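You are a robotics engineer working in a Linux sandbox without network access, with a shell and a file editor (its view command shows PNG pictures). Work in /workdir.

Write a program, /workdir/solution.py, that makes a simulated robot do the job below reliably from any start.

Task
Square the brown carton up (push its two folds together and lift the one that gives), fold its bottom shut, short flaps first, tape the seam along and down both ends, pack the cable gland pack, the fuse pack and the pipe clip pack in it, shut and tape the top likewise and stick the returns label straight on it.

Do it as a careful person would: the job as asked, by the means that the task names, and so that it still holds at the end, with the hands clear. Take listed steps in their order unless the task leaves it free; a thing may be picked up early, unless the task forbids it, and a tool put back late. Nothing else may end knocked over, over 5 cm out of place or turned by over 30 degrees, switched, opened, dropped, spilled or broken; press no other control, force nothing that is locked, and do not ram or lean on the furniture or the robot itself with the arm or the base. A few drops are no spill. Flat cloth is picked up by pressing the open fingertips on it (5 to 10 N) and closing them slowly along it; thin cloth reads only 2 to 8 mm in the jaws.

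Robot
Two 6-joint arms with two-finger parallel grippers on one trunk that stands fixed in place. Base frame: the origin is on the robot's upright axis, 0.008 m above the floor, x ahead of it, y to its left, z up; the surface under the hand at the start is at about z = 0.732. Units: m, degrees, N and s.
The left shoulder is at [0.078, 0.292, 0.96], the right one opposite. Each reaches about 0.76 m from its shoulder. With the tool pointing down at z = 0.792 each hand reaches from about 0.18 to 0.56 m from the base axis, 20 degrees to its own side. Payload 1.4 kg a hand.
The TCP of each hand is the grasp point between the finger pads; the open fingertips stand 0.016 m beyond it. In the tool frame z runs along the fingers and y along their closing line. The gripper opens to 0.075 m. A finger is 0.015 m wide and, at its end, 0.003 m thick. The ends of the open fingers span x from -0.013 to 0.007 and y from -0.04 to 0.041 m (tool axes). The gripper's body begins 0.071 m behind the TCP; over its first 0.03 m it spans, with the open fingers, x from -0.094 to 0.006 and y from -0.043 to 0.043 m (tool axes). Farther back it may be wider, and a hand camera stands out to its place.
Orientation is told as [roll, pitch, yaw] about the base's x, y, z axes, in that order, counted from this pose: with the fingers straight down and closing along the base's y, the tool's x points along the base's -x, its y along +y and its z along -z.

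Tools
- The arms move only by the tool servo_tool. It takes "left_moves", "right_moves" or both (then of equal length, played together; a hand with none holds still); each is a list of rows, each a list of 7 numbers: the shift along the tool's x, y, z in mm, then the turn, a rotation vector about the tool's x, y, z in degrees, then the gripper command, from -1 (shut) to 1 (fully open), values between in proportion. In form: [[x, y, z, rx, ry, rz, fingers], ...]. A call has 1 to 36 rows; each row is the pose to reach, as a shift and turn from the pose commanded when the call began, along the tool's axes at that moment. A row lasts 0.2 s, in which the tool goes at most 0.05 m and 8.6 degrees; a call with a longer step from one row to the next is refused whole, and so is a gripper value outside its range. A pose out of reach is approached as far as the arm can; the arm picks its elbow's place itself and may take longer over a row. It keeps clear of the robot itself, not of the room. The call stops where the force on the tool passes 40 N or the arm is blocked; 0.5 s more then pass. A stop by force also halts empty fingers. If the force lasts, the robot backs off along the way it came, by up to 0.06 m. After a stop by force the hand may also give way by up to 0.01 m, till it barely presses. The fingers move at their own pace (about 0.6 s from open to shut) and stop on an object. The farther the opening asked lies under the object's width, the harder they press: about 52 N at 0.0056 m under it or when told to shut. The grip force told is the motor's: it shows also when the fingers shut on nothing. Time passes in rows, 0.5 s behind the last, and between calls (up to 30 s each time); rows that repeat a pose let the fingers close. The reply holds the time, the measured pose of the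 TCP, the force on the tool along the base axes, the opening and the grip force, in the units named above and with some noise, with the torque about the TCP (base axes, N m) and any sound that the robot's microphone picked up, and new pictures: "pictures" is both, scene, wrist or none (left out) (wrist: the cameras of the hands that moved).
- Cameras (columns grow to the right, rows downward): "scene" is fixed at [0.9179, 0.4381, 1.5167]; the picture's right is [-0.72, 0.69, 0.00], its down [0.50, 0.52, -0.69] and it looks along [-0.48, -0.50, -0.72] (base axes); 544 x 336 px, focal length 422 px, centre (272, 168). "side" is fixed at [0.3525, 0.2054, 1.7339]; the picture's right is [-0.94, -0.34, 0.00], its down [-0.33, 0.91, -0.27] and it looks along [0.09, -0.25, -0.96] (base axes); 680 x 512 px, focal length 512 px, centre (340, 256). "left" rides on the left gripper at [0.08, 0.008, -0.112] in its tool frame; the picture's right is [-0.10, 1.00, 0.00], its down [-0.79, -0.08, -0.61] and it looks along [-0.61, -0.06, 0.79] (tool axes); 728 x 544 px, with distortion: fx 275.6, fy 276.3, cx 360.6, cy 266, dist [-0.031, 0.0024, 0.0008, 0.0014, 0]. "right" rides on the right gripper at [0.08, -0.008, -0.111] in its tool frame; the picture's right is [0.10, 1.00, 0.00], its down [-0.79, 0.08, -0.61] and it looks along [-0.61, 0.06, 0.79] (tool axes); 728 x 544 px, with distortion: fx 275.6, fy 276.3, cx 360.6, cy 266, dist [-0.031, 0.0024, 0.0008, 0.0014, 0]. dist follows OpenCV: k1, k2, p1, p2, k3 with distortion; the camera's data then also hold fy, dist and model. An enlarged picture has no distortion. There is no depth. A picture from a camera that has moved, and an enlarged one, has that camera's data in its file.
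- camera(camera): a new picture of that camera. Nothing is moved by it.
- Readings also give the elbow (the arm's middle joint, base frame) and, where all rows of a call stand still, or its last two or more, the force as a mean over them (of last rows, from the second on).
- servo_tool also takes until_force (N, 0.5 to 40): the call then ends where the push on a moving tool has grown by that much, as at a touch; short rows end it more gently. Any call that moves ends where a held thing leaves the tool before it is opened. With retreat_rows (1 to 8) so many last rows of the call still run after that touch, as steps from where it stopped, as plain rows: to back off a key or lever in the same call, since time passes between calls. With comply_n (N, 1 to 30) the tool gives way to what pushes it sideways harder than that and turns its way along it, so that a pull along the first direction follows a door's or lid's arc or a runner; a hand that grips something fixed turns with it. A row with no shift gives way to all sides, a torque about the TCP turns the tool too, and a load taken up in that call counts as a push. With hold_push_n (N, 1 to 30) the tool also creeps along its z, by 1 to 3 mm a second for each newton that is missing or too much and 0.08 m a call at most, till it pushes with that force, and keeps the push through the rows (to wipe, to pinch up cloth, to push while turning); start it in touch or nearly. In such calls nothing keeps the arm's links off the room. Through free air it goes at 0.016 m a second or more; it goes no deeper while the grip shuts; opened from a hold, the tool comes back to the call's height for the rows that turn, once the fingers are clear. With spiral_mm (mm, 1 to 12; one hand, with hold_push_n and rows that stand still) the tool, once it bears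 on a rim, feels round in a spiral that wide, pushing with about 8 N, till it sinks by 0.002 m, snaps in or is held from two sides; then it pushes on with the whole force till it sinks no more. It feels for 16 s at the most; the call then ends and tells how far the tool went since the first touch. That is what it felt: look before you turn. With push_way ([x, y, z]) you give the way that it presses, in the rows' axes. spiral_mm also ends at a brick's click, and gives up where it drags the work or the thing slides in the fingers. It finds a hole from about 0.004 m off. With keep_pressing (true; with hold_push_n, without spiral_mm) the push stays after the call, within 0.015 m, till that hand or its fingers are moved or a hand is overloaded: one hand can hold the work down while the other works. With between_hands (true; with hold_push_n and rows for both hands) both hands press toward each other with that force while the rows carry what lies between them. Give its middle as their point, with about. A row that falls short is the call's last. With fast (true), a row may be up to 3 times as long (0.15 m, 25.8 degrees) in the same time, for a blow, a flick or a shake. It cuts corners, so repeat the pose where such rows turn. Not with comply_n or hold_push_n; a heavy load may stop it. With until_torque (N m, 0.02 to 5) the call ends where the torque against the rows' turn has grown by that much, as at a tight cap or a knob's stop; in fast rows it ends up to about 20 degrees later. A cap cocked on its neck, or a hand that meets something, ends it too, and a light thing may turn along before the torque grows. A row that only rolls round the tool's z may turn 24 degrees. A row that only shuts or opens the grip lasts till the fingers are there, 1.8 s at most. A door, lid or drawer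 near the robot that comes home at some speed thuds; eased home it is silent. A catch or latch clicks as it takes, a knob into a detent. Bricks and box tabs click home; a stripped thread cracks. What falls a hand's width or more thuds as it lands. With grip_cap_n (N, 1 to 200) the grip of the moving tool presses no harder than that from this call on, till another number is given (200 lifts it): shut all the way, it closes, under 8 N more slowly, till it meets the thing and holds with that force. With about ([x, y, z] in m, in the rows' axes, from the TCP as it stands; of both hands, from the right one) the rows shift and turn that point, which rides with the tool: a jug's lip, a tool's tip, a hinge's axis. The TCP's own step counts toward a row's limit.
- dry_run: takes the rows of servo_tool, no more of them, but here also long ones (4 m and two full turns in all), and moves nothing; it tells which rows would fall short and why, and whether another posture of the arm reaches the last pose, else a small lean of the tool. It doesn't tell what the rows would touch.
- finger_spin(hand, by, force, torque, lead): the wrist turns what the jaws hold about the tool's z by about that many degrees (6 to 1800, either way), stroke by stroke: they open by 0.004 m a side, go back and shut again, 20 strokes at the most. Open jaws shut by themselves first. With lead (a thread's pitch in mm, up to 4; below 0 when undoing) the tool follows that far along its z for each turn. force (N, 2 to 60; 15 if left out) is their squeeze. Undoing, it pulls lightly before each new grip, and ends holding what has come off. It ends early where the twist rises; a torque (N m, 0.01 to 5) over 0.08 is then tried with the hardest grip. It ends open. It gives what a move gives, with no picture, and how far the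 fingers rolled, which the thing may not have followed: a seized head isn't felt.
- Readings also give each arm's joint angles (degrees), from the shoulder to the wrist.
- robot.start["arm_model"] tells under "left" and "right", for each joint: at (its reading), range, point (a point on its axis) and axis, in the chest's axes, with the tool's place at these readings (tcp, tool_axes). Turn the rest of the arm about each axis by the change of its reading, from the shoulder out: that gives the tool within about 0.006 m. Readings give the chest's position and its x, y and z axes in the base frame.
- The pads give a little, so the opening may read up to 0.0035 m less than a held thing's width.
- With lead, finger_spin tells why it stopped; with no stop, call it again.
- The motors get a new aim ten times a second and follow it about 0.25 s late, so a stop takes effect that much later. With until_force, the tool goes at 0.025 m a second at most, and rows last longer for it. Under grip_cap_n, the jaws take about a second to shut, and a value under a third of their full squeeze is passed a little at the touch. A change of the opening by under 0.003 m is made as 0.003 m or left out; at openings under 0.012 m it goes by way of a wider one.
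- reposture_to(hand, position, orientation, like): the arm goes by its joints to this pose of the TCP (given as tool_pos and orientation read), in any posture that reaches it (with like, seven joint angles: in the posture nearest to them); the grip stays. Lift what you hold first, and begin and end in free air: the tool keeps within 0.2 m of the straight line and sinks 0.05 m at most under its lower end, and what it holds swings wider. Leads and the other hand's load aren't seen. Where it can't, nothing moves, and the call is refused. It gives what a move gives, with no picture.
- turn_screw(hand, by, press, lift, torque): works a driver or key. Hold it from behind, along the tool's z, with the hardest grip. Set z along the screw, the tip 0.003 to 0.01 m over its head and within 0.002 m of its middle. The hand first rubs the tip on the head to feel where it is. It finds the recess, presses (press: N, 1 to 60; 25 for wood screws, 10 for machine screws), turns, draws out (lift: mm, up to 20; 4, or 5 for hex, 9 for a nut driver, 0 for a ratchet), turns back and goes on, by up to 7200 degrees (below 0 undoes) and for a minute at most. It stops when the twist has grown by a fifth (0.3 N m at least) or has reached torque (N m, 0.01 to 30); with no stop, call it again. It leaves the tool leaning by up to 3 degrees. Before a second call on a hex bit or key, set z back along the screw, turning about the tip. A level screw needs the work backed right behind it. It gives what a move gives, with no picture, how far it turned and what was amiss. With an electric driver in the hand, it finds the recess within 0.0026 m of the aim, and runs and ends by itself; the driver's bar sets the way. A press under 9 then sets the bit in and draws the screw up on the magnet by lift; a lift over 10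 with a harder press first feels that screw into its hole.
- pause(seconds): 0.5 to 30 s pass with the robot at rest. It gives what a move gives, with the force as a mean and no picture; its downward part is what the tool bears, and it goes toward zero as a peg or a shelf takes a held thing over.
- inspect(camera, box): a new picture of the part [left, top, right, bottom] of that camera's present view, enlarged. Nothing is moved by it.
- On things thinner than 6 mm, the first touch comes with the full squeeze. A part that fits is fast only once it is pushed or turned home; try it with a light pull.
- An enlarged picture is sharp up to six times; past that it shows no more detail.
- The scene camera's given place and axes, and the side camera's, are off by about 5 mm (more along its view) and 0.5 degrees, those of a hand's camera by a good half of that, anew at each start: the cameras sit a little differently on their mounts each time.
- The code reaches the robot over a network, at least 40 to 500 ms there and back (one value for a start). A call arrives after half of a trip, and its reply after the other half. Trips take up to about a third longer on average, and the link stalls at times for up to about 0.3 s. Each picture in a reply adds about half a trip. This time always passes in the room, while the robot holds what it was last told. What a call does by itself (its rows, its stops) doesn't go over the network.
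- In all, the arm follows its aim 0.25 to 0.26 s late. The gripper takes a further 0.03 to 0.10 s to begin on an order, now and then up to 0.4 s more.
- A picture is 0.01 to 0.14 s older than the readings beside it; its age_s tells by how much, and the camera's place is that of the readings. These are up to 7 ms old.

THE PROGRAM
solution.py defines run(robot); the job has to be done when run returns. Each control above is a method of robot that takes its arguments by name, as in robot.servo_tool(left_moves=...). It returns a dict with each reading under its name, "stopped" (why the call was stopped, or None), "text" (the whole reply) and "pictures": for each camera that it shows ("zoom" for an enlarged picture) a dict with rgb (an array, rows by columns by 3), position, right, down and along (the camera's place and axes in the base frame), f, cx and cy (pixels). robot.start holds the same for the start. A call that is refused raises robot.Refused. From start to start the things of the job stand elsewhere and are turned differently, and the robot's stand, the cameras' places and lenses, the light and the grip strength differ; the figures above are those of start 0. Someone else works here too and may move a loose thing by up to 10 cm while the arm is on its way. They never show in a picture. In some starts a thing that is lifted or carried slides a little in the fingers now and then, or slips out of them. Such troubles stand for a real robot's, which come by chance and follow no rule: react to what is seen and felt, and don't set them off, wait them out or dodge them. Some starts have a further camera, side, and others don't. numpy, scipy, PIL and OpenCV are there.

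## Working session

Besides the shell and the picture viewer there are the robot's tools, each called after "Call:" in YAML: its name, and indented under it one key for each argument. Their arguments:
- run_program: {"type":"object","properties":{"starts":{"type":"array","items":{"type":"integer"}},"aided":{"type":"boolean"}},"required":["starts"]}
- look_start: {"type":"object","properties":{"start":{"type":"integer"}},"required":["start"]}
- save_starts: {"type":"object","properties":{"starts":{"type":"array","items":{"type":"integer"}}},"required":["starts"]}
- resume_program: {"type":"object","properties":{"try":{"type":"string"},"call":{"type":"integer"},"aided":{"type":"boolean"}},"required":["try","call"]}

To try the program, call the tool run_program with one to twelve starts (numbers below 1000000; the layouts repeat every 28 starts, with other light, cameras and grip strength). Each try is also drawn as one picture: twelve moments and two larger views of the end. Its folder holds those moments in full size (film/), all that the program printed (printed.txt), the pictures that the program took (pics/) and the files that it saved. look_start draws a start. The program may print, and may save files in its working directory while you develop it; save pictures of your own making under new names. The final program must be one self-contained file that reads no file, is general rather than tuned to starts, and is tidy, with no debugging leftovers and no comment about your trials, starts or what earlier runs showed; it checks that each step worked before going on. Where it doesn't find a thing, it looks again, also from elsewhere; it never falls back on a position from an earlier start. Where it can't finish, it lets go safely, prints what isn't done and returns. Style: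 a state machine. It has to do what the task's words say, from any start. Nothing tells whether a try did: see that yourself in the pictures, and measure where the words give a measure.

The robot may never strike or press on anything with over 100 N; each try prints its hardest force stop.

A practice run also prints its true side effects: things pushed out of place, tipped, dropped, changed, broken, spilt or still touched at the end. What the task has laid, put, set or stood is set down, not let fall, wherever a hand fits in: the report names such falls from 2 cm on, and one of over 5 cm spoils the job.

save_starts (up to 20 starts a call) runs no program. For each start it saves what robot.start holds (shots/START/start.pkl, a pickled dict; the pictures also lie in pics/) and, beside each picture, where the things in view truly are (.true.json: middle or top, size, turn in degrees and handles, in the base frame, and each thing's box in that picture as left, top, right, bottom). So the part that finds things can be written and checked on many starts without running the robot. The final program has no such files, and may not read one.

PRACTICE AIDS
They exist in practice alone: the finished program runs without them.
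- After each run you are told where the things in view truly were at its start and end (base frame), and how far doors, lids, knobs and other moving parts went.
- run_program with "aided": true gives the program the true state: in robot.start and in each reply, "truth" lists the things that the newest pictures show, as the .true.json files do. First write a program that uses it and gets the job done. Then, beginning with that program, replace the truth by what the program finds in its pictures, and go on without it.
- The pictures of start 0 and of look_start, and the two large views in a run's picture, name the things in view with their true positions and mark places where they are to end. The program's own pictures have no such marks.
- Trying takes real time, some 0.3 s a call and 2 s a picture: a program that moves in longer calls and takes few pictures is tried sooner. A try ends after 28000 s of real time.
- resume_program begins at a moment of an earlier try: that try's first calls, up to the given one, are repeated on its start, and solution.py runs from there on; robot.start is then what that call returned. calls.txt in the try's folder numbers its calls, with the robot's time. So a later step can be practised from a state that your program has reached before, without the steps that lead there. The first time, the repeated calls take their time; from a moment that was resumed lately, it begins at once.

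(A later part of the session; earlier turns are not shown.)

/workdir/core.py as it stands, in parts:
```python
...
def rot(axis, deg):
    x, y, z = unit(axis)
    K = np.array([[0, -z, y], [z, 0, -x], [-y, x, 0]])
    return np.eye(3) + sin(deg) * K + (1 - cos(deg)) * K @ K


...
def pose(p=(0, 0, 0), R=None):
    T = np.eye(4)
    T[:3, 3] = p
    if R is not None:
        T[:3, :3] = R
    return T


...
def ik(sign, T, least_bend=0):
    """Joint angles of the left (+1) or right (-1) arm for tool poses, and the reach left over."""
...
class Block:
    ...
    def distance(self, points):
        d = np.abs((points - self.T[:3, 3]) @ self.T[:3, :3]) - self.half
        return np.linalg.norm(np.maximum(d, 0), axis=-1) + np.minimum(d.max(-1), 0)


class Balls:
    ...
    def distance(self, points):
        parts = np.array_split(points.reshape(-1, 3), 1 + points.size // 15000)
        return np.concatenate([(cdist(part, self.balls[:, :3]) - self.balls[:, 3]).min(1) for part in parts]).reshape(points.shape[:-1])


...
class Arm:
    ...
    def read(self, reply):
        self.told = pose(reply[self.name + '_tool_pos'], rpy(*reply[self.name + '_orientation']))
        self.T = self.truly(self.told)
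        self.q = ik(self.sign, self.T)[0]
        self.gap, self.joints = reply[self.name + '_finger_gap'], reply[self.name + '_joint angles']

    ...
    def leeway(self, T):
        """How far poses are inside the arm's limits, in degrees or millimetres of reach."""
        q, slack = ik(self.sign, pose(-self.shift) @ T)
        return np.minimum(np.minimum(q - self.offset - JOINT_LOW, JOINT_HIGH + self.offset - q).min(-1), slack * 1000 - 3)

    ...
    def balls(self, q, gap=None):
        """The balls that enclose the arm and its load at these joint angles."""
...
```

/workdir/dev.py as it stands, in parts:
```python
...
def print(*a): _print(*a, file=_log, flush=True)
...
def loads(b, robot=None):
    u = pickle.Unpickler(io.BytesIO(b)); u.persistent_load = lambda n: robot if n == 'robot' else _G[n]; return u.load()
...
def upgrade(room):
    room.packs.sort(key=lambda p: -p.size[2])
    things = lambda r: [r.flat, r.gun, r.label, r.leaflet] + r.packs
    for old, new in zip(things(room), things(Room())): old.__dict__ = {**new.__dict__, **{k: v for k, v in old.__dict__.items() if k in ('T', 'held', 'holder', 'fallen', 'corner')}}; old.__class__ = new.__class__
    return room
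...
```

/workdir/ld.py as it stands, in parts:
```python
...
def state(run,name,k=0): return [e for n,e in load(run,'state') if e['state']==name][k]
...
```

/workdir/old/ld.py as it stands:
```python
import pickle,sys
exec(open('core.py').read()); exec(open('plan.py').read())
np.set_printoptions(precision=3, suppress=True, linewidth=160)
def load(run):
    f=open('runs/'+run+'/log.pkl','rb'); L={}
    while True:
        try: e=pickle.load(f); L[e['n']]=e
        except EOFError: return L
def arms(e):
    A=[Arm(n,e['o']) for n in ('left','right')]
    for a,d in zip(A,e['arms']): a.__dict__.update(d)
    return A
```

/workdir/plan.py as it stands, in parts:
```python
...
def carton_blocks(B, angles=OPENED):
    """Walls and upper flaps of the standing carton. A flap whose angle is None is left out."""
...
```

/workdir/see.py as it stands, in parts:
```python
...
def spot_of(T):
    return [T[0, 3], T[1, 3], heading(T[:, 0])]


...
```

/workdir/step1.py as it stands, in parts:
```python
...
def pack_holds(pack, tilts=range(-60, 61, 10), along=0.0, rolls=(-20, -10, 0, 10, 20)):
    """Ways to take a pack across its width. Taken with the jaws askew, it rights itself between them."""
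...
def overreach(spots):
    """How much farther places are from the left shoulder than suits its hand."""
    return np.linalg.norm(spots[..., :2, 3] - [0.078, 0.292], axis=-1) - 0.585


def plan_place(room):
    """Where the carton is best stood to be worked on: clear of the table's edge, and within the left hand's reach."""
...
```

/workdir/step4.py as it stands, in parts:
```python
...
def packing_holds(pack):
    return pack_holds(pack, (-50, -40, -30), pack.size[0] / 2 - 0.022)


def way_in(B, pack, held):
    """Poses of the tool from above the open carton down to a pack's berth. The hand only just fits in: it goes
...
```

```bash
cd /workdir && cat step1.py
```

```text
# ---------------------------------------------------------------- taking things up and putting them down

Holds = namedtuple('Holds', 'taken held cost')


def backed(poses, by=0.06):
    return poses @ pose(-by * Z)


def way_out(arm, by=0.06):
    """A pose back along the fingers, or more upward where the arm's limits are in the way."""
    poses = np.array([shifted(arm.goal, by * unit(up * Z - arm.goal[:3, 2])) for up in (0, 0.5, 1, 2, 4)])
    return poses[np.minimum(arm.leeway(poses), 2).argmax()]


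def pack_holds(pack, tilts=range(-60, 61, 10), along=0.0, rolls=(-20, -10, 0, 10, 20)):
    """Ways to take a pack across its width. Taken with the jaws askew, it rights itself between them."""
    ways = [(yaw, tilt, roll) for yaw in (0, 180) for tilt in tilts for roll in rolls]
    tip = max(0.006, pack.size[2] - 0.024) * Z
    held = np.array([at(tip + along * cos(yaw) * X, rot(Z, yaw) @ rot(Y, tilt) @ DOWN)[0] for yaw, tilt, _ in ways])
    taken = np.array([shifted(turned(T, tip, X, roll), max(0, 0.04 * sin(abs(roll)) + 0.003 - tip[2]) * Z)
                      for T, (_, _, roll) in zip(held, ways)])
    return Holds(taken, held, np.array([(tilt / 50) ** 2 + (roll / 400 / pack.size[2]) ** 2 for _, tilt, roll in ways]))


def plan_carry(arm, thing, holds, spots, around, cost=0.0):
    """How to take a thing and where of the spots to put it: the tool in its frame, taking and holding, and the spot."""
    gap = thing.load.gap
    taking = rate_holds(arm, thing.T @ holds.taken, around, gap, holds.cost)
    good = np.flatnonzero(taking < taking.min() + 2.5)
    putting = rate_holds(arm, (spots[:, None] @ holds.held[good]).reshape(-1, 4, 4), around, gap,
                         np.add.outer(cost + np.zeros(len(spots)), taking[good]).ravel())
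    spot, k = divmod(putting.argmin(), len(good))
    return holds.taken[good[k]], holds.held[good[k]], spots[spot]


def plan_aside(arm, packer, room, pack, work, claimed, around):
    """A plan for an arm to put a pack clear of the claimed space, where it is easy to take for packing."""
    spots = places(np.arange(0.2, 0.74, 0.02), np.arange(-0.06, 0.66 if arm is packer else 0.1, 0.02), range(-75, 76, 15), room.z)
    outline = grid((-0.05, -0.04), (0.05, 0.04), 0.02, 0.01).reshape(-1, 3)
    free = np.minimum(spacing(spots, outline, around[1:] + claimed), room.inset(spots[:, :3, 3]) - 0.05)
    good = free > 0.008
    holds, later = pack_holds(pack, (-40, -50, -60), rolls=[0]), room.around(pack) + [Block(work, (0.23, 0.16, 0.36))] * (arm is packer)
    cost = rate_holds(packer, (spots[good][:, None] @ holds.held[:3]).reshape(-1, 4, 4), later, OPEN,
                      np.add.outer(2 * np.exp(-free[good] / 0.02), [0, 0.4, 2]).ravel()).reshape(-1, 3).min(1)
    best = np.argsort(cost)[:min(120, np.isfinite(cost).sum())]
    spots = np.concatenate([spots[good][best] @ pose(R=rot(Z, turn)) for turn in (0, 180)])
    return plan_carry(arm, pack, pack_holds(pack), spots, around, np.tile(cost[best], 2))


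# ---------------------------------------------------------------- squaring the carton and standing it up

LYING = pose((-0.02, 0, 0.079), rot(X, 90))
# Steps of opening the carton: the angle at its corners, the push between its folds, and the push of each hand downward.
OPENING = [((18,), 20, (5, 0)), ((26,), 16, (4, 0)), ((34,), 13, (4, 0)), ((45,), 9, (4, 0)), ((57,), 6, (4, 0)), ((70,), 5, (3, 0))]


def at_folds(corner, roll=0.0, foot=0.035, off=0.0, slants=(0, 0), gap=0.011):
    """The two tools at the folds of the opening carton, in the frame of the flat one. The carton is opened by
    `corner` and rolled about its lowest hinge, which lies at `foot`. While it is flat the trailing fingers stand
    on the table, which puts the leading ones at the height of the folds."""
    hinge = np.array([foot, 0, BOARD])
    folds = hinge + LENGTH * (sin(roll) * Z - cos(roll) * X), hinge + WIDTH * (cos(corner - roll) * X + sin(corner - roll) * Z)
    across, notched = unit(folds[1] - folds[0]), ramp(corner, 20, 70)
    left = rot(Z, slants[0] / 3) @ rot(X, slants[0]) @ rot(Y, -np.interp(corner, [30, 70, 140], [20, 35, 48]))
    right = rot(X, slants[1]) @ rot(Y, np.interp(corner, [0, 70, 140], [25, 50, 58]))
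    return (at(folds[0] - (0.003 + off) * across, left @ aim(-Z, x=-Y), TIP + [0.005, -0.003, 0])[0],
            at(folds[1] + (0.002 - 0.006 * notched + off) * across, right @ aim(-Z, x=-Y), TIP + [0.005, (0.003 + gap / 2) * (1 - notched), 0])[0])


def overfolded(corner):
    """The roll that keeps the folds level while the carton is folded past square, and where its foot is then."""
    return corner, 0.6 * max(0, corner - 70), np.interp(corner, [70, 140], [0.035, 0.06])


def stand_path(carton, work):
    """The carton on its way to stand at the work place, with its seam level. Hanging by its flap it droops, so
    it is turned a little past upright."""
    B, path = carton.B, []
    turn = wrap(heading(work[:, 0]) - heading(B[:, 0]))
    roll = heading((B[:3, :3].T @ rot(Z, -turn) @ work[:3, 1])[1:])
    for t, past, lift in ((0, 0, 0), (0.25, 0, 0.015), (0.5, 0, 0.025), (0.8, 0, 0.025), (1, 6, 0.02), (1, 3.5, 0)):
        R = rot(Z, turn * t) @ B[:3, :3] @ rot(X, roll * t - past)
        foot = min(R[2] @ (0, y, z) for y in (-0.079, 0.079) for z in carton.ends())
        path.append(pose((*blend(B, work, t)[:2, 3], work[2, 3] + lift - foot), R))


def plan_stand(arm, path, corner, around):
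    """The tool holds the upper long flap along the path. It comes at it a little from above."""
    ways, choices = [], np.array([(slant, dip) for slant in range(-60, 1, 10) for dip in (12, 20)])
    for slant, dip in choices:
        poses = path @ flap_frame(pose(), 1, 0, corner) @ pose((0, 0.075 * cos(corner), 0.057), rot(X, slant) @ aim(-Z, x=Y))
        poses[0] = turned(poses[0], poses[0, :3, 3], path[0, :3, 0], -dip)
        ways.append([shifted(poses[0], 0.05 * path[0, :3, 2]), *poses, backed(poses[-1], 0.07)])
    return Options(arm, ways, [around] * len(ways[0]), 0.05, (choices[:, 0] / 50) ** 2 + (choices[:, 1] - 12) / 6).best()


def overreach(spots):
    """How much farther places are from the left shoulder than suits its hand."""
    return np.linalg.norm(spots[..., :2, 3] - [0.078, 0.292], axis=-1) - 0.585


def plan_place(room):
    """Where the carton is best stood to be worked on: clear of the table's edge, and within the left hand's reach."""
    spots = places(np.arange(0.38, 0.55, 0.005), np.arange(-0.2, -0.02, 0.005), (-42, -44, -46), room.z)
    off = (spots[:, :2, 3] - [0.435, -0.09]) / [0.03, 0.04]
    cost = dot(off, off) + ((heading(spots[:, :, 0].T) - np.interp(spots[:, 0, 3], [0.45, 0.51], [-46, -42])) / 2) ** 2
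    outline = rim(0.228, 0.158, 0.03)
    for thing, wanted in ((room.leaflet, 0.06), (room.label, 0.08)):
        cost += np.exp((wanted - spacing(spots, outline, [thing.block()])) / 0.02)
    cost += np.exp((0.135 - room.inset(spots[:, :3, 3])) / 0.015)
    return spots[(cost + np.exp(overreach(spots) / 0.005)).argmin()]


def rate_squaring(arms, spots, around, corner=FLAT):
    """For each place of the flat carton, the cost of squaring it there and the slants of the two tools."""
    slants = np.arange(0, 31, 10)
    stages = np.array([[at_folds(*stage, slants=(slant, slant)) for stage in
                        ((corner, 0, 0.035, 0.012), (70,), overfolded(135), (85, 0, 0.09, 0.03))] for slant in slants])
    costs = np.array([Options(arm, (spots[:, None, None] @ stages[:, :, k]).reshape(-1, 4, 4, 4), [around[1:]] * 4, 0.015,
                              np.tile((slants / 22) ** 2, len(spots)), 5000, False).rating.reshape(len(spots), -1)
                      for k, arm in enumerate(arms)])
    return costs.min(2).sum(0), slants[costs.argmin(2)].T


def plan_layout(arms, room, work, failures):
    """The path along which the flat carton is slid to where it can be squared and stood up (one pose if it lies
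    there), and the points of the table that all this claims. Failures at squaring count against leaving it where it is."""
    F, around = room.flat.T, room.around(*room.packs)
    things = [thing.block() for thing in (room.leaflet, room.label, room.gun)]
    outline, overhang = rim(0.374, 0.253, 0.01), [Block(room.label.T, (0.076, 0.114, 1))]
    claim = np.vstack([outline, rim(0.5, 0.08, 0.01)])
    spots = places(work[0, 3] + np.arange(-0.08, 0.07, 0.02), np.arange(-0.24, 0.05, 0.02), range(-110, -59, 10), room.z)
    free = np.minimum(spacing(spots, outline, things), spacing(spots, outline, overhang))
    spots = np.array([F, *spots[(free > 0.02) & (room.inset(spots[:, :3, 3]) > 0.12)]])
    cost = rate_squaring(arms, spots, around)[0] + [2 * (T != F).any() + np.dot(apart(T, F), [5, 0.02]) for T in spots]
    cost += 1.5 * sum(spacing(spots, claim, [pack.block()]) < 0.015 for pack in room.packs)
    cost[0] += 2 * failures
    least, best = min(0.012, spacing(F, outline, things) - 0.002), (np.inf,)
    for k in np.argsort(cost):
        if cost[k] >= best[0]:
            break
        stand = stand_path(Carton(spots[k] @ LYING), work)
        slides = [np.array([shifted(blend(F, spots[k], t), -swerve * np.sqrt(4 * t * (1 - t)) * room.edge[:3, 0])
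                            for t in np.linspace(0, 1, 7 if k else 1)]) for swerve in (0, 0.03, 0.06)]
        slides = [path for path in slides if spacing(path, outline, things).min() > least]
        with suppress(Setback):
            total = (cost[k] + plan_stand(arms[0], stand, 90, around).cost
                     + np.exp((0.012 - spacing(stand, cuboid((0.25, 0.158, 0.253)), around[1:])) / 0.008).sum())
            if slides and total < best[0]:
                points = [app(T, outline) for T in slides[0]] + [app(spots[k], claim), app(work, grid((-0.2, -0.12), (0.2, 0.12), 0.04, 0.01))]
                best = total, slides[0], np.vstack([p.reshape(-1, 3) for p in points])
    if len(best) == 1:
        raise Setback('there is no room to square the carton')
    return best[1:]


def plan_slide(arms, path, choices, obstacles):
    """Each arm has a choice of points to press on, the best one first."""
    R, off = gripping(-Z, 71, True)
    options = [Options(arm, np.concatenate([at([app(T, point) for T in path] + [app(path[0], point + 0.03 * Z)], R) for point in points]),
                       [obstacles] * (len(path) + 1), 0, np.add.outer(range(len(points)), 2 * off).ravel())
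               for arm, points in zip(arms, choices)]
    return [plan._replace(poses=plan.poses[:-1]) for plan in (together(*options) if len(arms) == 2 else [options[0].best()])]


def plan_lift(arms, carton, there, pivot, high, around):
    """Two fingertips on the end walls are an axle. It turns the carton just off the table, then goes up and comes down,
    forward all the way so that a hanging edge does not dig in. Returns the axle's path and the arms' plans."""
    first, last = (pose(app(T, pivot), rot(Z, heading(T[:, 0]))) for T in (carton.B, there))
    low, (start, crest) = first[2, 3] + 0.003, (last @ pose(-run * (high - last[2, 3]) * Y) for run in (1.2, 0.5))
    path = [first] * 2 + [shifted(T, (z - T[2, 3]) * Z) for T, z in ((first, low), (start, low), (crest, high))] + [last] * 2
    swing = [blend(inv(first) @ carton.B @ pose(pivot), inv(last) @ there @ pose(pivot), t) @ inv(pose(pivot)) for t in np.linspace(0, 1, 5)]
    scenes = [around + [block for B in swing[:1 if k < 4 else 5] for block in carton.at(T @ B).blocks()] for k, T in enumerate(path)]
    options = []
    for arm, contact in zip(arms, (TIP, TIP + 0.008 * X)):
        R, off = gripping(arm.sign * (first + last)[:3, 0], 68)
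        poses = at([app(T, -arm.sign * (0.115 + gap) * X) for T, gap in zip(path, (0.025, 0, 0, 0, 0, 0, 0.025))], R, contact)
        free = arm.leeway(arm.pressing(poses[:, 1:-1], arm.sign * carton.squeeze() * first[:3, 0])).min(1)
        x, y, z = (arm.sign * last[:3, 0] @ R).T
        bevel_drags = np.exp(-((heading((z, np.abs(y))) - 49) / 6) ** 2 - (heading((z, x)) / 16) ** 2)
        options.append(Options(arm, poses, scenes, 0, 2 * off + 3 * np.exp(-free.clip(-20) / 3) + 2 * bevel_drags))
    return path, together(*options)


def plan_shove(arms, carton, there, around):
    """One fingertip pushes low on a wall, so that the carton slides and turns toward a pose. Returns the plan and the arm."""
    B, found = carton.B, []
    up, half = B[2, :3].round(), np.array([0.114, 0.079, 0.05])
    wanted = np.r_[(there - B)[:2, 3], 0.3 * np.radians(wrap(heading(there[:, 0]) - heading(B[:, 0])))]
    for out, along, arm in product([out for out in (X, -X, Y, -Y) if not out @ up], (-0.8, 0, 0.8), arms):
        lever, push = B[:3, :3] @ (half * (out + along * cross(up, out))), -B[:3, :3] @ out
        spin = cross(lever, push)[2] / (0.1 ** 2 + lever @ lever)
        motion = np.r_[(push - spin * cross(Z, lever))[:2], 0.3 * spin]
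        length = min(0.05, wanted @ motion / (motion @ motion))
        if length > 0.005:
            R, off = gripping(push, 61)
            poses = at([B[:3, 3] + lever - 0.04 * Z + d * push for d in (-0.025, length)], R)
            with suppress(Setback):
                cost = 2 * off + 200 * np.linalg.norm(wanted - length * motion)
                found.append((Options(arm, poses, [around + carton.blocks(), around], 0, cost).best(), arm))
    if not found:
        raise Setback('the carton is out of reach')
    return min(found, key=lambda way: way[0].cost)


def plan_topple(arms, room, thing, around):
    """A fingertip pushes over a thing that stands on edge: the gun onto its plate, a pack onto either face.
    A low one would only slide, so it is rolled over by its top. Returns the plan and the arm."""
    thick, found = thing.size[2], []
    middle = app(thing.T, [*thing.pieces[0].mean(0)[:2], thick / 2])
    top = middle + (middle[2] - room.z) * Z
    for side, arm in product([-1] if thing is room.gun else [-1, 1], arms):
        push = side * thing.T[:3, 2]
        landing = middle + 0.06 * push
        tight = np.exp((0.04 - min(room.inset(landing), *(o.distance(landing) for o in around[1:]))) / 0.02)
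        if top[2] - room.z > 2 * thick:
            (R, off), stroke = leaning(push, 112), [(-0.025 - thick / 2, -0.011), (0.008 + 0.4 * thick, -0.011)]
        else:
            (R, off), stroke = gripping(unit(-Z - 0.3 * push), 50, True), [(0.004, 0.025), (0.004, -0.006), (0.055, -0.013), (0.055, 0.025)]
        poses = at([top + along * push + up * Z for along, up in stroke], R)
        with suppress(Setback):
            found.append((Options(arm, poses, [around + [thing.block()]] + [around] * (len(stroke) - 1), 0, 2 * off + tight).best(), arm))
    if not found:
        raise Setback('the %s is out of reach' % thing.name)
    return min(found, key=lambda way: way[0].cost)


def in_reach(arm, thing, holds, around, worst=5):
    with suppress(Setback):
        return rate_holds(arm, thing.T @ holds.taken, around, thing.load.gap, holds.cost).min() < worst


def rate_holds(arm, poses, around, gap, cost):
    return Options(arm, np.stack([backed(poses), poses], 1), [around] * 2, gap, cost).rating


def plan_draw(arms, room, thing, points, around):
    """A straight path that brings a thing nearer to the first arm, and an arm that can lead it there by one of its points."""
    home = np.array([0.35, 0.3, room.z] if arms[0].sign > 0 else [0.42, -0.45, thing.T[2, 3]]) - thing.T[:3, 3]
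    paths = np.array([[shifted(thing.T, t * rot(Z, turn) @ unit(home)) for t in np.linspace(0, length, 6)]
                      for turn in range(-80, 81, 10) for length in (0.06, 0.1, 0.14, 0.18)])
    ends = paths[:, -1, :3, 3]
    free = np.minimum(spacing(paths[:, 1:], rim(*thing.size[:2], 0) + thing.middle, around[1:]).min(1), room.inset(ends) - 0.05)
    cost = np.linalg.norm(ends - thing.T[:3, 3] - home, axis=1) + 0.1 * np.exp(-free / 0.01)
    for path, arm in product(paths[cost.argsort()[:8]], arms):
        with suppress(Setback):
            plan_slide([arm], path, [points], around)
            return path, arm
    raise Setback('the %s is out of reach' % thing.name)
```

```bash
cd /workdir && cat job1.py; cat ld.py | head -60
```

```text
class Squaring(Looking):
    """From the flat carton to the tube that stands bottom up."""

    def arrange(self):
        """Makes room: puts packs aside and slides the flat carton to where both hands can get at its folds."""
        room, body = self.room, self.body
        if self.carton and self.glimpse():
            return self.stand
        self.carton, self.work = None, plan_place(room)
        if self.setbacks['square']:
            room.flat.gauge(self.glances(room.flat.T[:3, 3], 0.3))
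        if room.flat.corner > FLAT:
            return self.square
        for failures in (self.setbacks['square'], 0, 0, 0, 0):
            self.sight(room.flat)
            path, claimed = plan_layout(body.arms, room, self.work, failures)
            for pack in room.packs:
                if pack.block().distance(claimed).min() < 0.01 or not in_reach(self.left, pack, pack_holds(pack), room.around(pack)):
                    self.put_aside(pack, claimed)
            if len(path) == 1:
                return self.square
            choices = [(0, 0.1, 0.01), (-0.04, 0.15, 0.01), (-0.09, 0.16, 0.01)], [(0, -0.1, 0.011)]
            self.slide(body.arms, room.flat, path, [points @ path[3, :3, :3] for points in choices], room.around())
        raise Setback('the flat carton does not slide into place')

    def square(self):
        """Pushes the folds together, lifts the right one, and folds the carton well past square, since it springs back.
        With each attempt the right finger meets its fold at another height."""
        body, room, corner = self.body, self.room, self.room.flat.corner
        slants = rate_squaring(body.arms, room.flat.T[None], room.around(*room.packs), corner)[1][0]
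        gap = (0.011, 0.007, 0.014)[self.setbacks['square'] % 3]

        def ways(stage, force, down=(0, 0), raised=0.0):
            A, B = (room.flat.T @ T for T in at_folds(*stage, slants=slants, gap=gap))
            push = force * unit(app(B, TIP) - app(A, TIP))
            return (Way(A, push * [1, 1, 0] - down[0] * Z, 0),
                    Way(shifted(B, raised * Z), -push - down[1] * Z, np.interp(stage[0], [20, 45], [gap, 0.025])))

        def squeeze(*steps, speed=0.06):
            for step in steps:
                body.move(*ways(*step), speed=speed)
                if max(np.linalg.norm(arm.error()) for arm in body.arms) > 0.065:
                    raise Setback('a finger has slipped off its fold')
            return np.linalg.norm(app(self.left.T, TIP) - app(self.right.T, TIP))

        def overfold(*angles):
            squeeze(*((overfolded(angle), 5, (-0.5, -0.5)) for angle in angles), speed=0.08)

        def let_go():
            body.move(*(backed(arm.goal, 0.05) for arm in body.arms), speed=0.1)

        def prise():
            span = squeeze((beside, 0, (4, 3)), ((FLAT,), 8, (4, 3)), ((FLAT,), 12, (5, 4)), speed=0.05)
            squeeze(((FLAT,), 14, (5, -1), 0.02), ((FLAT,), 21, (6, -1), 0.03), speed=0.04)
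            if squeeze(*OPENING[:3]) > span - 0.011:
                squeeze(((18,), 13, (4, 0)), ((FLAT,), 10), (beside, 0))
                let_go()
                raise Setback('the carton has not opened')
            return OPENING[3:]

        beside = corner, 0, 0.035, 0.009 if corner == FLAT else 0.015
        self.bring({arm: Way(shifted(way.T, 0.04 * Z), gap=way.gap) for arm, way in zip(body.arms, ways(beside, 0))})
        if not self.sight(room.flat):
            return self.arrange
        squeeze((beside, 0), speed=0.05)
        squeeze(*prise() if corner == FLAT else [((corner,), 5, (4, 0))] + [step for step in OPENING if step[0][0] > corner])
        overfold(90, 110, 125)
        try:
            overfold(140)
        except Setback:
            overfold(128)
        body.wait(8)
        squeeze(((120, 22, 0.08), 3), ((97, 0, 0.09), 1.5), ((88, 0, 0.09), 0.5), ((80, 0, 0.09, 0.012), 0))
        self.carton = Carton(room.flat.T @ LYING)
        let_go()
        if not self.glimpse() or self.right.clearance(self.right.q, self.carton.blocks()) < 0.015:
            self.pull_free(ways((90, 0, 0.09), 0)[1].T)
        return self.stand

    def pull_free(self, T):
        """The carton comes along with the right hand if a fingertip is caught in the slot between two flaps. That hand
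        then returns to its pose at the fold, and the left one holds the carton down and askew, which widens the slot."""
        body, (left, right) = self.body, self.body.arms
        self.carton = Carton(self.room.flat.T @ LYING)
        body.go(right, T, speed=0.06)
        R, off = gripping(-Z, 70, True)
        poses = at(app(self.carton.B, [(0.02, 0.079 + up, 0) for up in (0.04, 0)]), R)
        above, on = Options(left, poses, [self.obstacles()] * 2, 0, off).best(right.balls(right.q)[None]).poses
        body.travel(left, above, self.obstacles(), 0)
        body.go(left, [on, Way(on, -8 * Z)], speed=0.05)
        askew = self.carton.B[:3, :2] @ [cos(110), sin(110) - 1] * WIDTH
        body.move(Way(shifted(on, askew), -8 * Z), [shifted(T, askew), backed(shifted(T, askew), 0.08), backed(T, 0.07)], speed=0.04)
        body.go(left, [Way(on, -4 * Z), on, above], speed=0.06)
        body.clear(left, right)
        self.locate()

    def stand(self):
        """Takes the lying carton by its upper flap and stands it on its other end."""
        if self.carton.others:
            self.locate()
        if abs(self.carton.corner - 90) < 15:
            self.done.add('square the carton')
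        if self.carton.B[2, 2] > 0.5:
            return self.take_pack if self.carton.upper_end() == 'top' else self.turn_gun
        self.lift_by_flap(0.02 * Y, 0.102, on_its_side(self.room, self.work) if self.carton.lower == SHUT else self.room.flat.T @ LYING)
        return self.stand

    def lift_by_flap(self, *otherwise):
        """Stands the carton at the work place. Where the hand cannot get at the flap, it is lifted by its walls instead."""
        body, arm, carton = self.body, self.left, self.carton
        path = stand_path(carton, self.work)
        try:
            poses, balls, _ = plan_stand(arm, path, carton.corner, self.room.around())
        except Setback:
            return self.lift_by_walls(*otherwise)
        self.stand_by(self.right, [Balls(balls.reshape(-1, 4))] + [block for B in path for block in carton.at(B).blocks()])
        body.travel(arm, poses[0], self.obstacles(), 0.05)
        if self.moved():
            return
        body.go(arm, [poses[1], Way(shifted(poses[1], 0.005 * Z), gap=0.018)], speed=0.1)
        if body.grip(arm, 0, 40) < 0.001:
            raise Setback('the flap was missed')
        arm.carry(1.0, app(inv(poses[2]), path[1, :3, 3]))
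        standing = shifted(self.work, -carton.ends()[0] * Z)
        carton.others = [standing, carton.B]
        body.go(arm, list(poses[2:-2]), speed=0.12)
        body.settle(arm)
        body.go(arm, poses[-2], speed=0.04)
        carton.B = standing
        arm.carry()
        body.go(arm, [poses[-2], Way(poses[-2], gap=0.012)], rest=3)
        body.grip(arm, 0.05)
        body.go(arm, poses[-1], speed=0.1)
        self.locate()

    def lift_by_walls(self, pivot, height, there):
        """Both hands lift the carton between two fingertips, under which it is free to swing, and set it down in a new pose."""
        body, carton = self.body, self.carton
        try:
            path, plans = plan_lift(body.arms, carton, there, pivot, self.room.z + height, self.room.around())
        except Setback:
            return self.shove(there)
        lifts = np.full(2, 0.5)

        def lead(k, share, speed=0.06):
            """A hand that squeezes tends to ride up or down, so its lift is trimmed from step to step."""
            axle = path[k][:3, 0]
            body.move(*(Way(plan.poses[k], share * (arm.sign * carton.squeeze() * axle + (k > 1) * lift * Z))
                        for arm, plan, lift in zip(body.arms, plans, lifts)), speed=speed)
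            errors = np.array([arm.error() for arm in body.arms])
            lifts[:] -= 40 * errors[:, 2]
            if (errors[0] - errors[1]) @ axle > 0.026 or np.abs(errors).max() > 0.045:
                ends = [shifted(arm.goal, max(0, error[2]) * Z) for arm, error in zip(body.arms, errors)]
                over = np.clip(self.room.z + 0.2 - path[k][2, 3], 0.015, 0.06)
                for out, up in ((0, 0.005), (0.035, 0.01), (0.035, over)):
                    body.move(*(shifted(T, up * Z - out * arm.sign * axle) for arm, T in zip(body.arms, ends)), speed=0.06)
                    body.clear(*body.arms)
                raise Setback('the carton has slipped from between the hands')

        def swings():
            """If the carton sticks between the fingertips, they ease off for a moment."""
            hanging = carton.at(path[4] @ inv(path[5]) @ there)
            for share in (1, 0.7, 0.5):
                lead(4, share)
                body.wait(1)
                lead(4, 1)
                views = self.glances(hanging.B[:3, 3], 0.27) + [self.eyes.view(arm.name) for arm in body.arms]
                if not hanging.lags(views, pivot):
                    return True
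            return False

        self.bring({arm: Way(plan.poses[0], gap=0) for arm, plan in zip(body.arms, plans)})
        if self.moved():
            return
        body.settle(*body.arms)
        for share in (0, 0.35, 1):
            lead(1, share)
        carton.others = [there, path[3] @ inv(path[2]) @ carton.B]
        for k in (2, 3, 4):
            lead(k, 1, 0.04)
        *way, off = (5, 6) if apart(carton.B, there)[1] < 60 or swings() else (3, 2, 1, 0)
        for k in way:
            lead(k, 1, 0.04)
        if off:
            carton.B = there
        for k, share in ((way[-1], 0.35), (way[-1], 0), (off, 0)):
            lead(k, share)
        for arm in body.arms:
            self.rest(arm, self.obstacles())
        self.locate()

    def shove(self, there):
        plan, arm = plan_shove(self.body.arms, self.carton, there, self.room.around())
        self.prod(arm, plan, self.moved)
        self.locate()

    def centre(self, loose=()):
        """Finds the standing carton, and brings it back to the work place if it has strayed. Once an arm has lacked room,
        a little of that is enough."""
        for play in (0.35 if self.cramped else 1, 1, 1):
            B, self.cramped = self.locate(loose), False
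            off, turn = (B - self.work)[:2, 3] / play, (heading(B[:, 0]) - heading(self.work[:, 0])) / play
            if np.hypot(off[0] - 0.01, off[1]) < 0.04 and -6 < turn < 10 and overreach(B) < max(0.015, overreach(self.work) + 0.012):
                break
            lift = self.lift_by_flap if self.carton.lower == OPENED and max(self.carton.upper) < 30 else self.lift_by_walls
            height = -self.carton.ends()[0]
            lift(0.02 * Z, height + 0.023, self.work @ pose(height * Z, rot(Z, 3)))
        return self.carton.B
import mk,sys,glob
exec(compile(mk.source()+open('dev.py').read(),'solution.py','exec')); print=_print
def load(run,kind): return [(n,loads(b)) for k,n,b in mk.records(run) if k==kind]
def state(run,name,k=0): return [e for n,e in load(run,'state') if e['state']==name][k]
def draw(v,*shapes,w=None):
    im=(v.rgb*(1-0.4*v.hidden[...,None]*[0,1,0])).clip(0,255).astype('u1')[...,::-1].copy()
    for pieces,c in zip(shapes,[(0,255,0),(0,0,255),(255,0,255)]*9):
        for p in v.project(v.outline(pieces,0.006)[0]): cv2.circle(im,(int(p[0]+.5),int(p[1]+.5)),1,c,-1)
    return im
def sheet(ims,cols,w):
    h=w*3//4; o=[]
    for i in ims:
        k=min(w/i.shape[1],h/i.shape[0]); i=cv2.resize(i,None,fx=k,fy=k,interpolation=cv2.INTER_AREA)[:h,:w]; c=np.zeros((h,w,3),'u1'); c[:i.shape[0],:i.shape[1]]=i; o.append(c)
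    o+=[o[0]*0]*(-len(o)%cols); cv2.imwrite('v/m.png',np.vstack([np.hstack(o[i:i+cols]) for i in range(0,len(o),cols)]))
def true_pose(name,T):
    t=T[{'carton':'brown carton','tape gun':'blue tape gun'}.get(name,name)]; R=rot(Z,t['yaw'])
    p=np.array(t['centre'])+R@{'carton':[.075,0,0],'tape gun':[.038,.003,0],'leaflet':[0,-.0965,0]}.get(name,[0,0,0]); p[2]=T['fuse pack']['foot_top_z'][0]
    return pose(p,R)
def exact(T):
    ref={'':(0,0),' left wall':(-.035,0),' back wall':(.15,0),' right wall':(.185,0)}
    for e,s in (('top',1),('bottom',-1)): ref.update({' front %s flap'%e:(0,s*.088),' back %s flap'%e:(.15,s*.088),' left %s flap'%e:(-.035,s*.0845),' right %s flap'%e:(.185,s*.0845)})
    a=np.array([(*v,0) for k,v in ref.items() if 'brown carton'+k in T])-[.075,0,0]; b=np.array([T['brown carton'+k]['centre'] for k in ref if 'brown carton'+k in T])
    r=least_squares(lambda x:(app(place(x,0),a)-b)[:,:2].ravel(),[*b.mean(0)[:2],T['brown carton']['yaw']]); return np.r_[r.x,T['brown carton']['centre'][2]-.002]
def fits(run,*ns,w=400,cols=4):
    V={n:e['view'] for n,e in [(n,loads(b)) for k,n,b in mk.records(run) if k=='view' and any(m-5<=n<=m for m in ns)]}
    sheet([draw(V[k],e['pieces']) for n,e in load(run,'fit') if n in ns for k in e['views']],cols,w)
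def arms_at(run,m): return [loads(b)['arms'] for k,n,b in mk.records(run) if k in('move','view') and n==m][0]
def pics(run,*ns): return [loads(b)['view'].rgb.clip(0,255).astype('u1')[...,::-1] for k,n,b in mk.records(run.replace('_','_start')) if k=='view' and n in ns]
def vw(run,n): return [loads(b) for k,m,b in mk.records(run.replace('_','_start')) if k=='view' and m==n][0]
```

```bash
cd /workdir && cat > t503.py <<'EOF'
exec(open('ld.py').read())
e=state('188_start503','take_pack',2)
print(e.keys())
job=e['job'] if 'job' in e else None
print(type(job), job if not isinstance(job,dict) else job.keys())
EOF
python3 t503.py; cat dry.py | head -40; sed -n 150,260p core.py
```

```text
dict_keys(['job', 'state', 'truth', 'fresh'])
<class '__main__.Job'> <__main__.Job object at 0x7fe0f6cbd010>
"""dry.py RUN state [as] | dry.py L[,L..]|all [dz] : run the job with perfect arms and eyes"""
import os; os.environ['OMP_NUM_THREADS']='1'
exec(open('ld.py').read())
OUT=[]
def play(s,rows,options):
    for a in rows[0]:
        a.T=a.told=a.goal; a.command=rows[-1][a][0]; a.q=ik(a.sign,a.T)[0]
        a.gap=max(a.order,getattr(a,'width',0))
        if a.order>0.011: a.width=0; a.gap=a.order
        l=leeway(a.sign,np.array([r[a][0] for r in rows])).min()
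        if l<0.01: OUT.append('reach(%s %s %.0f)'%([f for f in traceback.extract_stack() if f.name not in ('play','move','go')][-1].name,a.name[0],l))
    s.heard='rip'+' snap'*(traceback.extract_stack()[-4].name=='finish_tape' and traceback.extract_stack()[-3].name=='go'); return True
Body.play=play; Body.wait=lambda s,t:None
def grip(s,arm,gap,cap=200):
    f=sys._getframe(1).f_locals; arm.order=gap
    arm.width=(f['load'].width if 'load' in f else 0.004) if gap==0 else 0; arm.gap=max(gap,arm.width); return arm.gap
Body.grip=grip
Eyes.view=lambda *a,**k:None; Eyes.close_ups=lambda *a:[]; Looking.glances=lambda *a:[]
Carton.find=Thing.find=lambda *a,**k:True; Thing.find_hold=lambda s,*a:a[2]
if os.path.exists('drystub.py'): exec(open('drystub.py').read())
def go(job,name,until=()):
    OUT.clear(); st=getattr(job,name); t=time.time()
    try:
        while st and st.__name__ not in until: name=st.__name__; st=st()
        r='ok'
    except Setback as e: r='SETBACK %s %s'%(e,'>'.join(dict.fromkeys(f.name for f in traceback.extract_tb(e.__traceback__)[2:] if f.name[0] not in '<_')))
    return '%s %s %.0fs %s'%(name,r,time.time()-t,' '.join(dict.fromkeys(OUT)))
def fresh(L,dz=0):
    class R: start=pickle.load(open(glob.glob('shots/*/start.pkl')[0],'rb'))
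    job=Job(R); job.room=room=upgrade(loads(open('lay.pkl','rb').read())[L]); dz=0.737+dz-room.z; room.z+=dz
    for t in [room.flat,room.gun,room.label,room.leaflet]+room.packs: t.T=shifted(t.T,dz*Z)
    for a in job.body.arms: a.goal=a.T=a.told=a.command=fk(a.sign,REST)[0]; a.q=REST
    return job
def resumed(run,name):
    job=state(run,name.split('#')[0],int((name+'#0').split('#')[1]))['job']; upgrade(job.room); job.carton and job.carton.__dict__.setdefault('sprung',False); [setattr(a,'adrift',False) for a in job.body.arms]
    job.__dict__.setdefault('lost', None); job.torn=False; job.setbacks=Counter(); job.__dict__.setdefault('done', {'pack the ' + p.name for p in job.__dict__.get('packed', [])}); job.body.__dict__.setdefault('trail',[])
    for a in job.body.arms: a.width=a.gap*(a.order==0)
    return job
def one(a):
    try: return '%d %s'%(a[0],go(fresh(*a),'arrange'))
    q6 = sign * np.arctan2(dot(cross(a5, x), z), -dot(a5, x))
    return np.degrees(np.stack([-sign * az, q2, q3, phi - q2 - q3, q5, q6], -1)), UPPER_ARM + FOREARM - span


def fk(sign, q):
    """Tool poses for joint angles, with a point on and the direction of each joint's axis."""
    q = np.moveaxis(np.radians(q), -1, 0)[..., None]
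    out = np.cos(q[0]) * X - sign * np.sin(q[0]) * Y
    side = cross(Z, out)

    def lean(a):
        return np.sin(a) * out + np.cos(a) * Z

    base = np.array([0.06, 0.3 * sign, 0.96]) + 0 * out
    shoulder = base + 0.02 * out
    elbow = shoulder + UPPER_ARM * lean(q[1])
    cuff = elbow + FOREARM * lean(q[1] + q[2] - ELBOW_OFFSET)
    phi = q[1] + q[2] + q[3]
    wrist = cuff + WRIST_LINK * lean(phi)
    a5 = lean(phi - np.pi / 2)
    z = np.sin(q[4]) * lean(phi) - sign * np.cos(q[4]) * side
    x = sign * np.sin(q[5]) * cross(z, a5) - np.cos(q[5]) * a5
    T = np.zeros(x.shape[:-1] + (4, 4))
    T[..., :3, :] = np.stack([x, cross(z, x), z, wrist - WRIST[0] * x - WRIST[2] * z], -1)
    T[..., 3, 3] = 1
    return (T, np.stack([base, shoulder, elbow, cuff, wrist, wrist], -2),
            np.stack([0 * out - sign * Z, side, side, side, sign * a5, -sign * z], -2))


# Balls (x, y, z, radius; millimetres, tool axes) that enclose one finger and the rest of the hand.
FINGER_BALLS = np.array([(1, 1, 12, 5), (-3, 2, 0, 8), (-3, 4, -16, 9), (-18, 4, -18, 9), (-6, 10, -34, 12),
                         (-30, 10, -36, 12), (-8, 13, -55, 14), (-33, 13, -55, 14), (-58, 13, -55, 14),
                         (-83, 13, -60, 14)]) / 1000
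HAND_BALLS = np.array([(x, y, -75, 18) for x in (-9, -44, -79) for y in (-30, 0, 30)]
                      + [(-44, 0, z, 34) for z in (-105, -135, -165, -190)]
                      + [(x, 0, -122, 10) for x in (0, 20, 40, 60)] + [(87, 0, -122, 17), (-83, 0, -100, 20)]) / 1000


class Block:
    """An oriented box that the arms keep clear of."""

    def __init__(self, T, size, middle=(0, 0, 0)):
        self.T, self.half = T @ pose(middle), np.asarray(size, float) / 2

    def distance(self, points):
        d = np.abs((points - self.T[:3, 3]) @ self.T[:3, :3]) - self.half
        return np.linalg.norm(np.maximum(d, 0), axis=-1) + np.minimum(d.max(-1), 0)


class Balls:
    """Balls (x, y, z, radius) that an arm keeps clear of."""

    def __init__(self, balls):
        self.balls = balls

    def distance(self, points):
        parts = np.array_split(points.reshape(-1, 3), 1 + points.size // 15000)
        return np.concatenate([(cdist(part, self.balls[:, :3]) - self.balls[:, 3]).min(1) for part in parts]).reshape(points.shape[:-1])


TRUNK = [Block(pose((0.0, 0, 0.78)), (0.33, 0.86, 0.18)), Block(pose((-0.03, 0, 1.3)), (0.08, 0.08, 1.0)),
         Block(pose((0.06, 0.3, 0.9)), (0.13, 0.13, 0.2)), Block(pose((0.06, -0.3, 0.9)), (0.13, 0.13, 0.2))]


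class Way:
    """A waypoint: where the tool is to be, the force it is to exert there and its opening."""

    def __init__(self, T, force=(0, 0, 0), gap=None):
        self.T, self.force, self.gap = T, np.asarray(force, float), gap


class Arm:
    """One soft arm. Its joints and its foot lie a little off what is told of them, and commands lead
    the wanted pose by what load and friction take away."""

    def __init__(self, name, reply):
        self.name, self.sign = name, 1 if name == 'left' else -1
        self.offset, self.shift = np.zeros(6), np.zeros(3)
        self.read(reply)
        self.order, self.adrift = self.gap, False
        self.carry()
        self.halted()

    def read(self, reply):
        self.told = pose(reply[self.name + '_tool_pos'], rpy(*reply[self.name + '_orientation']))
        self.T = self.truly(self.told)
        self.q = ik(self.sign, self.T)[0]
        self.gap, self.joints = reply[self.name + '_finger_gap'], reply[self.name + '_joint angles']

    def truly(self, told):
        return shifted(fk(self.sign, ik(self.sign, told)[0] + self.offset)[0], self.shift)

    def as_told(self, T):
        return fk(self.sign, ik(self.sign, shifted(T, -self.shift))[0] - self.offset)[0]

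    def calibrate(self, offset, shift):
        goal, self.offset, self.shift = self.as_told(self.goal), offset, shift
        self.T, self.goal = self.truly(self.told), self.truly(goal)
        self.q = ik(self.sign, self.T)[0]

    def leeway(self, T):
        """How far poses are inside the arm's limits, in degrees or millimetres of reach."""
        q, slack = ik(self.sign, pose(-self.shift) @ T)
        return np.minimum(np.minimum(q - self.offset - JOINT_LOW, JOINT_HIGH + self.offset - q).min(-1), slack * 1000 - 3)

    def halted(self):
        self.command, self.goal = self.told, self.T
        self.force, self.lead, self.trim = np.zeros(3), np.zeros(6), np.zeros(6)

    def carry(self, weight=0.0, middle=TIP, contact=TIP, balls=()):
        """Tells the arm what it holds: its weight, middle, working point and shape, in tool axes."""
```

```bash
cd /workdir && cat > t503.py <<'EOF'
exec(open('ld.py').read())
e=state('188_start503','take_pack',2)
job=e['job']; arm=job.left; room=job.room
print(spot_of(job.work), overreach(job.work), spot_of(job.carton.B), overreach(job.carton.B))
for B in (job.carton.B, job.work@pose(0.055*Z), job.work@pose(0.055*Z,rot(Z,3))):
  for pack in room.packs:
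    holds=packing_holds(pack)
    ways=np.array([way_in(B,pack,h) for h in holds.held])[2::5]
    print(pack.name, pack.size, arm.leeway(ways).round(0).tolist())
  print()
L=loads(open('lay.pkl','rb').read())
for k in (L if isinstance(L,dict) else range(len(L))):
    r=upgrade(L[k]); w=plan_place(r); B=w@pose(0.055*Z)
    print(k, np.round(spot_of(w),3), round(float(overreach(w)),3), [int(arm.leeway(np.array([way_in(B,p,h) for h in packing_holds(p).held])).min(1).max()) for p in r.packs])
EOF
python3 t503.py
```

```text
[np.float64(0.5250000000000001), np.float64(-0.08499999999999991), np.float64(-42.0)] -0.00024535059565355954 [np.float64(0.5295633931181114), np.float64(-0.08669375966073371), np.float64(-41.7216319995992)] 0.0043373071597653245
cable gland pack [0.1   0.054 0.04 ] [[13.0, 10.0, 9.0, 11.0], [10.0, 8.0, -18.0, -19.0], [6.0, 6.0, -20.0, -19.0], [13.0, 10.0, 9.0, 11.0], [10.0, 8.0, -18.0, -19.0], [6.0, 6.0, -20.0, -19.0]]
pipe clip pack [0.095 0.05  0.038] [[12.0, 8.0, 7.0, 10.0], [9.0, 7.0, -20.0, -20.0], [5.0, 4.0, -21.0, -21.0], [12.0, 8.0, 7.0, 10.0], [9.0, 7.0, -20.0, -20.0], [5.0, 4.0, -21.0, -21.0]]
fuse pack [0.078 0.054 0.02 ] [[15.0, 10.0, 4.0, 8.0], [12.0, 8.0, -24.0, -23.0], [9.0, 6.0, -26.0, -24.0], [15.0, 10.0, 4.0, 8.0], [12.0, 8.0, -24.0, -23.0], [9.0, 6.0, -26.0, -24.0]]

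cable gland pack [0.1   0.054 0.04 ] [[17.0, 14.0, 13.0, 16.0], [13.0, 12.0, -14.0, -14.0], [10.0, 10.0, -16.0, -15.0], [17.0, 14.0, 13.0, 16.0], [13.0, 12.0, -14.0, -14.0], [10.0, 10.0, -16.0, -15.0]]
pipe clip pack [0.095 0.05  0.038] [[15.0, 12.0, 12.0, 14.0], [12.0, 11.0, -15.0, -16.0], [8.0, 8.0, -17.0, -17.0], [15.0, 12.0, 12.0, 14.0], [12.0, 11.0, -15.0, -16.0], [8.0, 8.0, -17.0, -17.0]]
fuse pack [0.078 0.054 0.02 ] [[19.0, 14.0, 8.0, 13.0], [16.0, 12.0, -20.0, -19.0], [12.0, 10.0, -22.0, -20.0], [19.0, 14.0, 8.0, 13.0], [16.0, 12.0, -20.0, -19.0], [12.0, 10.0, -22.0, -20.0]]

cable gland pack [0.1   0.054 0.04 ] [[15.0, 12.0, 11.0, 14.0], [11.0, 10.0, -16.0, -16.0], [8.0, 8.0, -18.0, -17.0], [15.0, 12.0, 11.0, 14.0], [11.0, 10.0, -16.0, -16.0], [8.0, 8.0, -18.0, -17.0]]
pipe clip pack [0.095 0.05  0.038] [[16.0, 13.0, 12.0, 14.0], [12.0, 11.0, -15.0, -16.0], [8.0, 9.0, -17.0, -16.0], [16.0, 13.0, 12.0, 14.0], [12.0, 11.0, -15.0, -16.0], [8.0, 9.0, -17.0, -16.0]]
fuse pack [0.078 0.054 0.02 ] [[19.0, 14.0, 8.0, 13.0], [16.0, 13.0, -20.0, -19.0], [13.0, 10.0, -22.0, -20.0], [19.0, 14.0, 8.0, 13.0], [16.0, 13.0, -20.0, -19.0], [13.0, 10.0, -22.0, -20.0]]

0 [  0.435  -0.095 -46.   ] -0.058 [58, 59, 62]
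1 [  0.455  -0.09  -46.   ] -0.048 [57, 57, 56]
2 [  0.435  -0.09  -46.   ] -0.062 [59, 59, 63]
3 [  0.43   -0.105 -46.   ] -0.054 [58, 59, 62]
4 [  0.44  -0.09 -46.  ] -0.059 [59, 59, 63]
5 [  0.445  -0.09  -46.   ] -0.055 [58, 58, 62]
6 [  0.445  -0.09  -46.   ] -0.055 [58, 58, 61]
7 [  0.43   -0.095 -46.   ] -0.062 [60, 60, 64]
8 [  0.415  -0.1   -46.   ] -0.068 [63, 63, 66]
9 [  0.45   -0.085 -46.   ] -0.055 [59, 59, 62]
10 [  0.43  -0.1  -46.  ] -0.058 [59, 59, 63]
11 [  0.435  -0.09  -46.   ] -0.062 [59, 59, 63]
12 [  0.43  -0.09 -46.  ] -0.066 [62, 62, 65]
13 [  0.435  -0.09  -46.   ] -0.062 [59, 59, 63]
14 [  0.455  -0.09  -46.   ] -0.048 [56, 56, 56]
15 [  0.435  -0.09  -46.   ] -0.062 [60, 60, 64]
16 [  0.44  -0.1  -46.  ] -0.051 [58, 58, 58]
17 [  0.44  -0.09 -46.  ] -0.059 [60, 60, 63]
18 [  0.44  -0.09 -46.  ] -0.059 [60, 60, 64]
19 [  0.425  -0.09  -46.   ] -0.069 [61, 62, 65]
20 [  0.435  -0.09  -46.   ] -0.062 [61, 61, 65]
21 [  0.43  -0.09 -46.  ] -0.066 [62, 62, 65]
22 [  0.43  -0.09 -46.  ] -0.066 [61, 61, 65]
23 [  0.435  -0.09  -46.   ] -0.062 [61, 61, 65]
24 [  0.44  -0.09 -46.  ] -0.059 [61, 61, 64]
25 [  0.43   -0.095 -46.   ] -0.062 [61, 62, 65]
26 [  0.425  -0.105 -46.   ] -0.058 [58, 58, 62]
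27 [  0.52  -0.09 -42.  ] -0.001 [12, 10, 6]
57 [  0.44  -0.12 -46.  ] -0.037 [46, 49, 45]
31 [  0.455  -0.1   -46.   ] -0.041 [52, 53, 48]
90 [  0.4   -0.14 -46.  ] -0.046 [53, 56, 55]
66 [  0.5    -0.085 -42.   ] -0.019 [31, 31, 27]
290 [  0.505  -0.08  -42.   ] -0.019 [31, 30, 27]
69 [  0.415  -0.07  -46.   ] -0.09 [64, 65, 69]
294 [  0.43  -0.08 -46.  ] -0.073 [61, 61, 65]
71 [  0.415  -0.105 -46.   ] -0.064 [60, 61, 64]
304 [  0.415  -0.12  -46.   ] -0.053 [58, 59, 58]
55 [  0.475  -0.12  -44.   ] -0.013 [21, 23, 19]
```

```bash
cd /workdir && cat > t503.py <<'EOF'
exec(open('ld.py').read())
e=state('188_start503','take_pack',2)
job=e['job']; arm=job.left; room=job.room
B=job.carton.B
for pack in room.packs:
  for tilt in (-40,-50,-54,-57):
    h=pack_holds(pack,(tilt,),pack.size[0]/2-0.022,[0]).held[0]
    w=way_in(B,pack,h)
    bl=carton_blocks(B)
    out=[]
    for T in w:
        q=ik(1,T)[0]; balls=arm.balls(q,pack.size[1])
        out.append([int(1000*(b.distance(balls[:,:3])-balls[:,3]).min()) for b in (bl[0],bl[1],bl[4],bl[5])])
    print(pack.name,tilt,arm.leeway(w).round(0),out)
EOF
python3 t503.py
```

```text
cable gland pack -40 [ 10.   8. -18. -19.] [[137, 67, 125, 53], [56, 29, 58, 9], [44, 21, 9, 0], [27, 20, -1, 9]]
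cable gland pack -50 [13. 10.  9. 11.] [[125, 56, 114, 42], [45, 28, 48, 10], [28, 20, 11, 11], [28, 20, 11, 3]]
cable gland pack -54 [15. 14. 23. 24.] [[121, 52, 109, 38], [42, 28, 42, 10], [28, 27, 10, 13], [28, 27, 10, -11]]
cable gland pack -57 [15. 25. 32. 33.] [[117, 49, 106, 35], [42, 28, 35, 10], [28, 30, 10, 17], [28, 33, 10, -22]]
pipe clip pack -40 [  9.   7. -20. -20.] [[135, 65, 119, 47], [54, 29, 53, 9], [46, 23, 4, -2], [32, 22, -3, 11]]
pipe clip pack -50 [12.  8.  7. 10.] [[124, 55, 108, 37], [44, 28, 43, 10], [28, 20, 11, 12], [28, 20, 11, 6]]
pipe clip pack -54 [13. 13. 21. 23.] [[119, 51, 103, 33], [41, 28, 37, 10], [28, 27, 10, 16], [28, 27, 10, -9]]
pipe clip pack -57 [14. 24. 31. 32.] [[116, 48, 99, 30], [41, 28, 30, 10], [28, 33, 10, 21], [28, 33, 10, -20]]
fuse pack -40 [ 12.   8. -24. -23.] [[123, 54, 102, 32], [45, 28, 40, 10], [51, 39, 25, -6], [52, 25, -6, -6]]
fuse pack -50 [15. 10.  4.  8.] [[114, 47, 93, 25], [38, 28, 32, 10], [28, 28, 17, 11], [28, 20, 11, 20]]
fuse pack -54 [16. 14. 18. 22.] [[110, 44, 90, 22], [36, 28, 27, 10], [28, 28, 12, 10], [28, 27, 10, 19]]
fuse pack -57 [17. 25. 29. 31.] [[108, 41, 87, 20], [36, 28, 21, 10], [28, 28, 10, 10], [28, 33, 10, 8]]
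```

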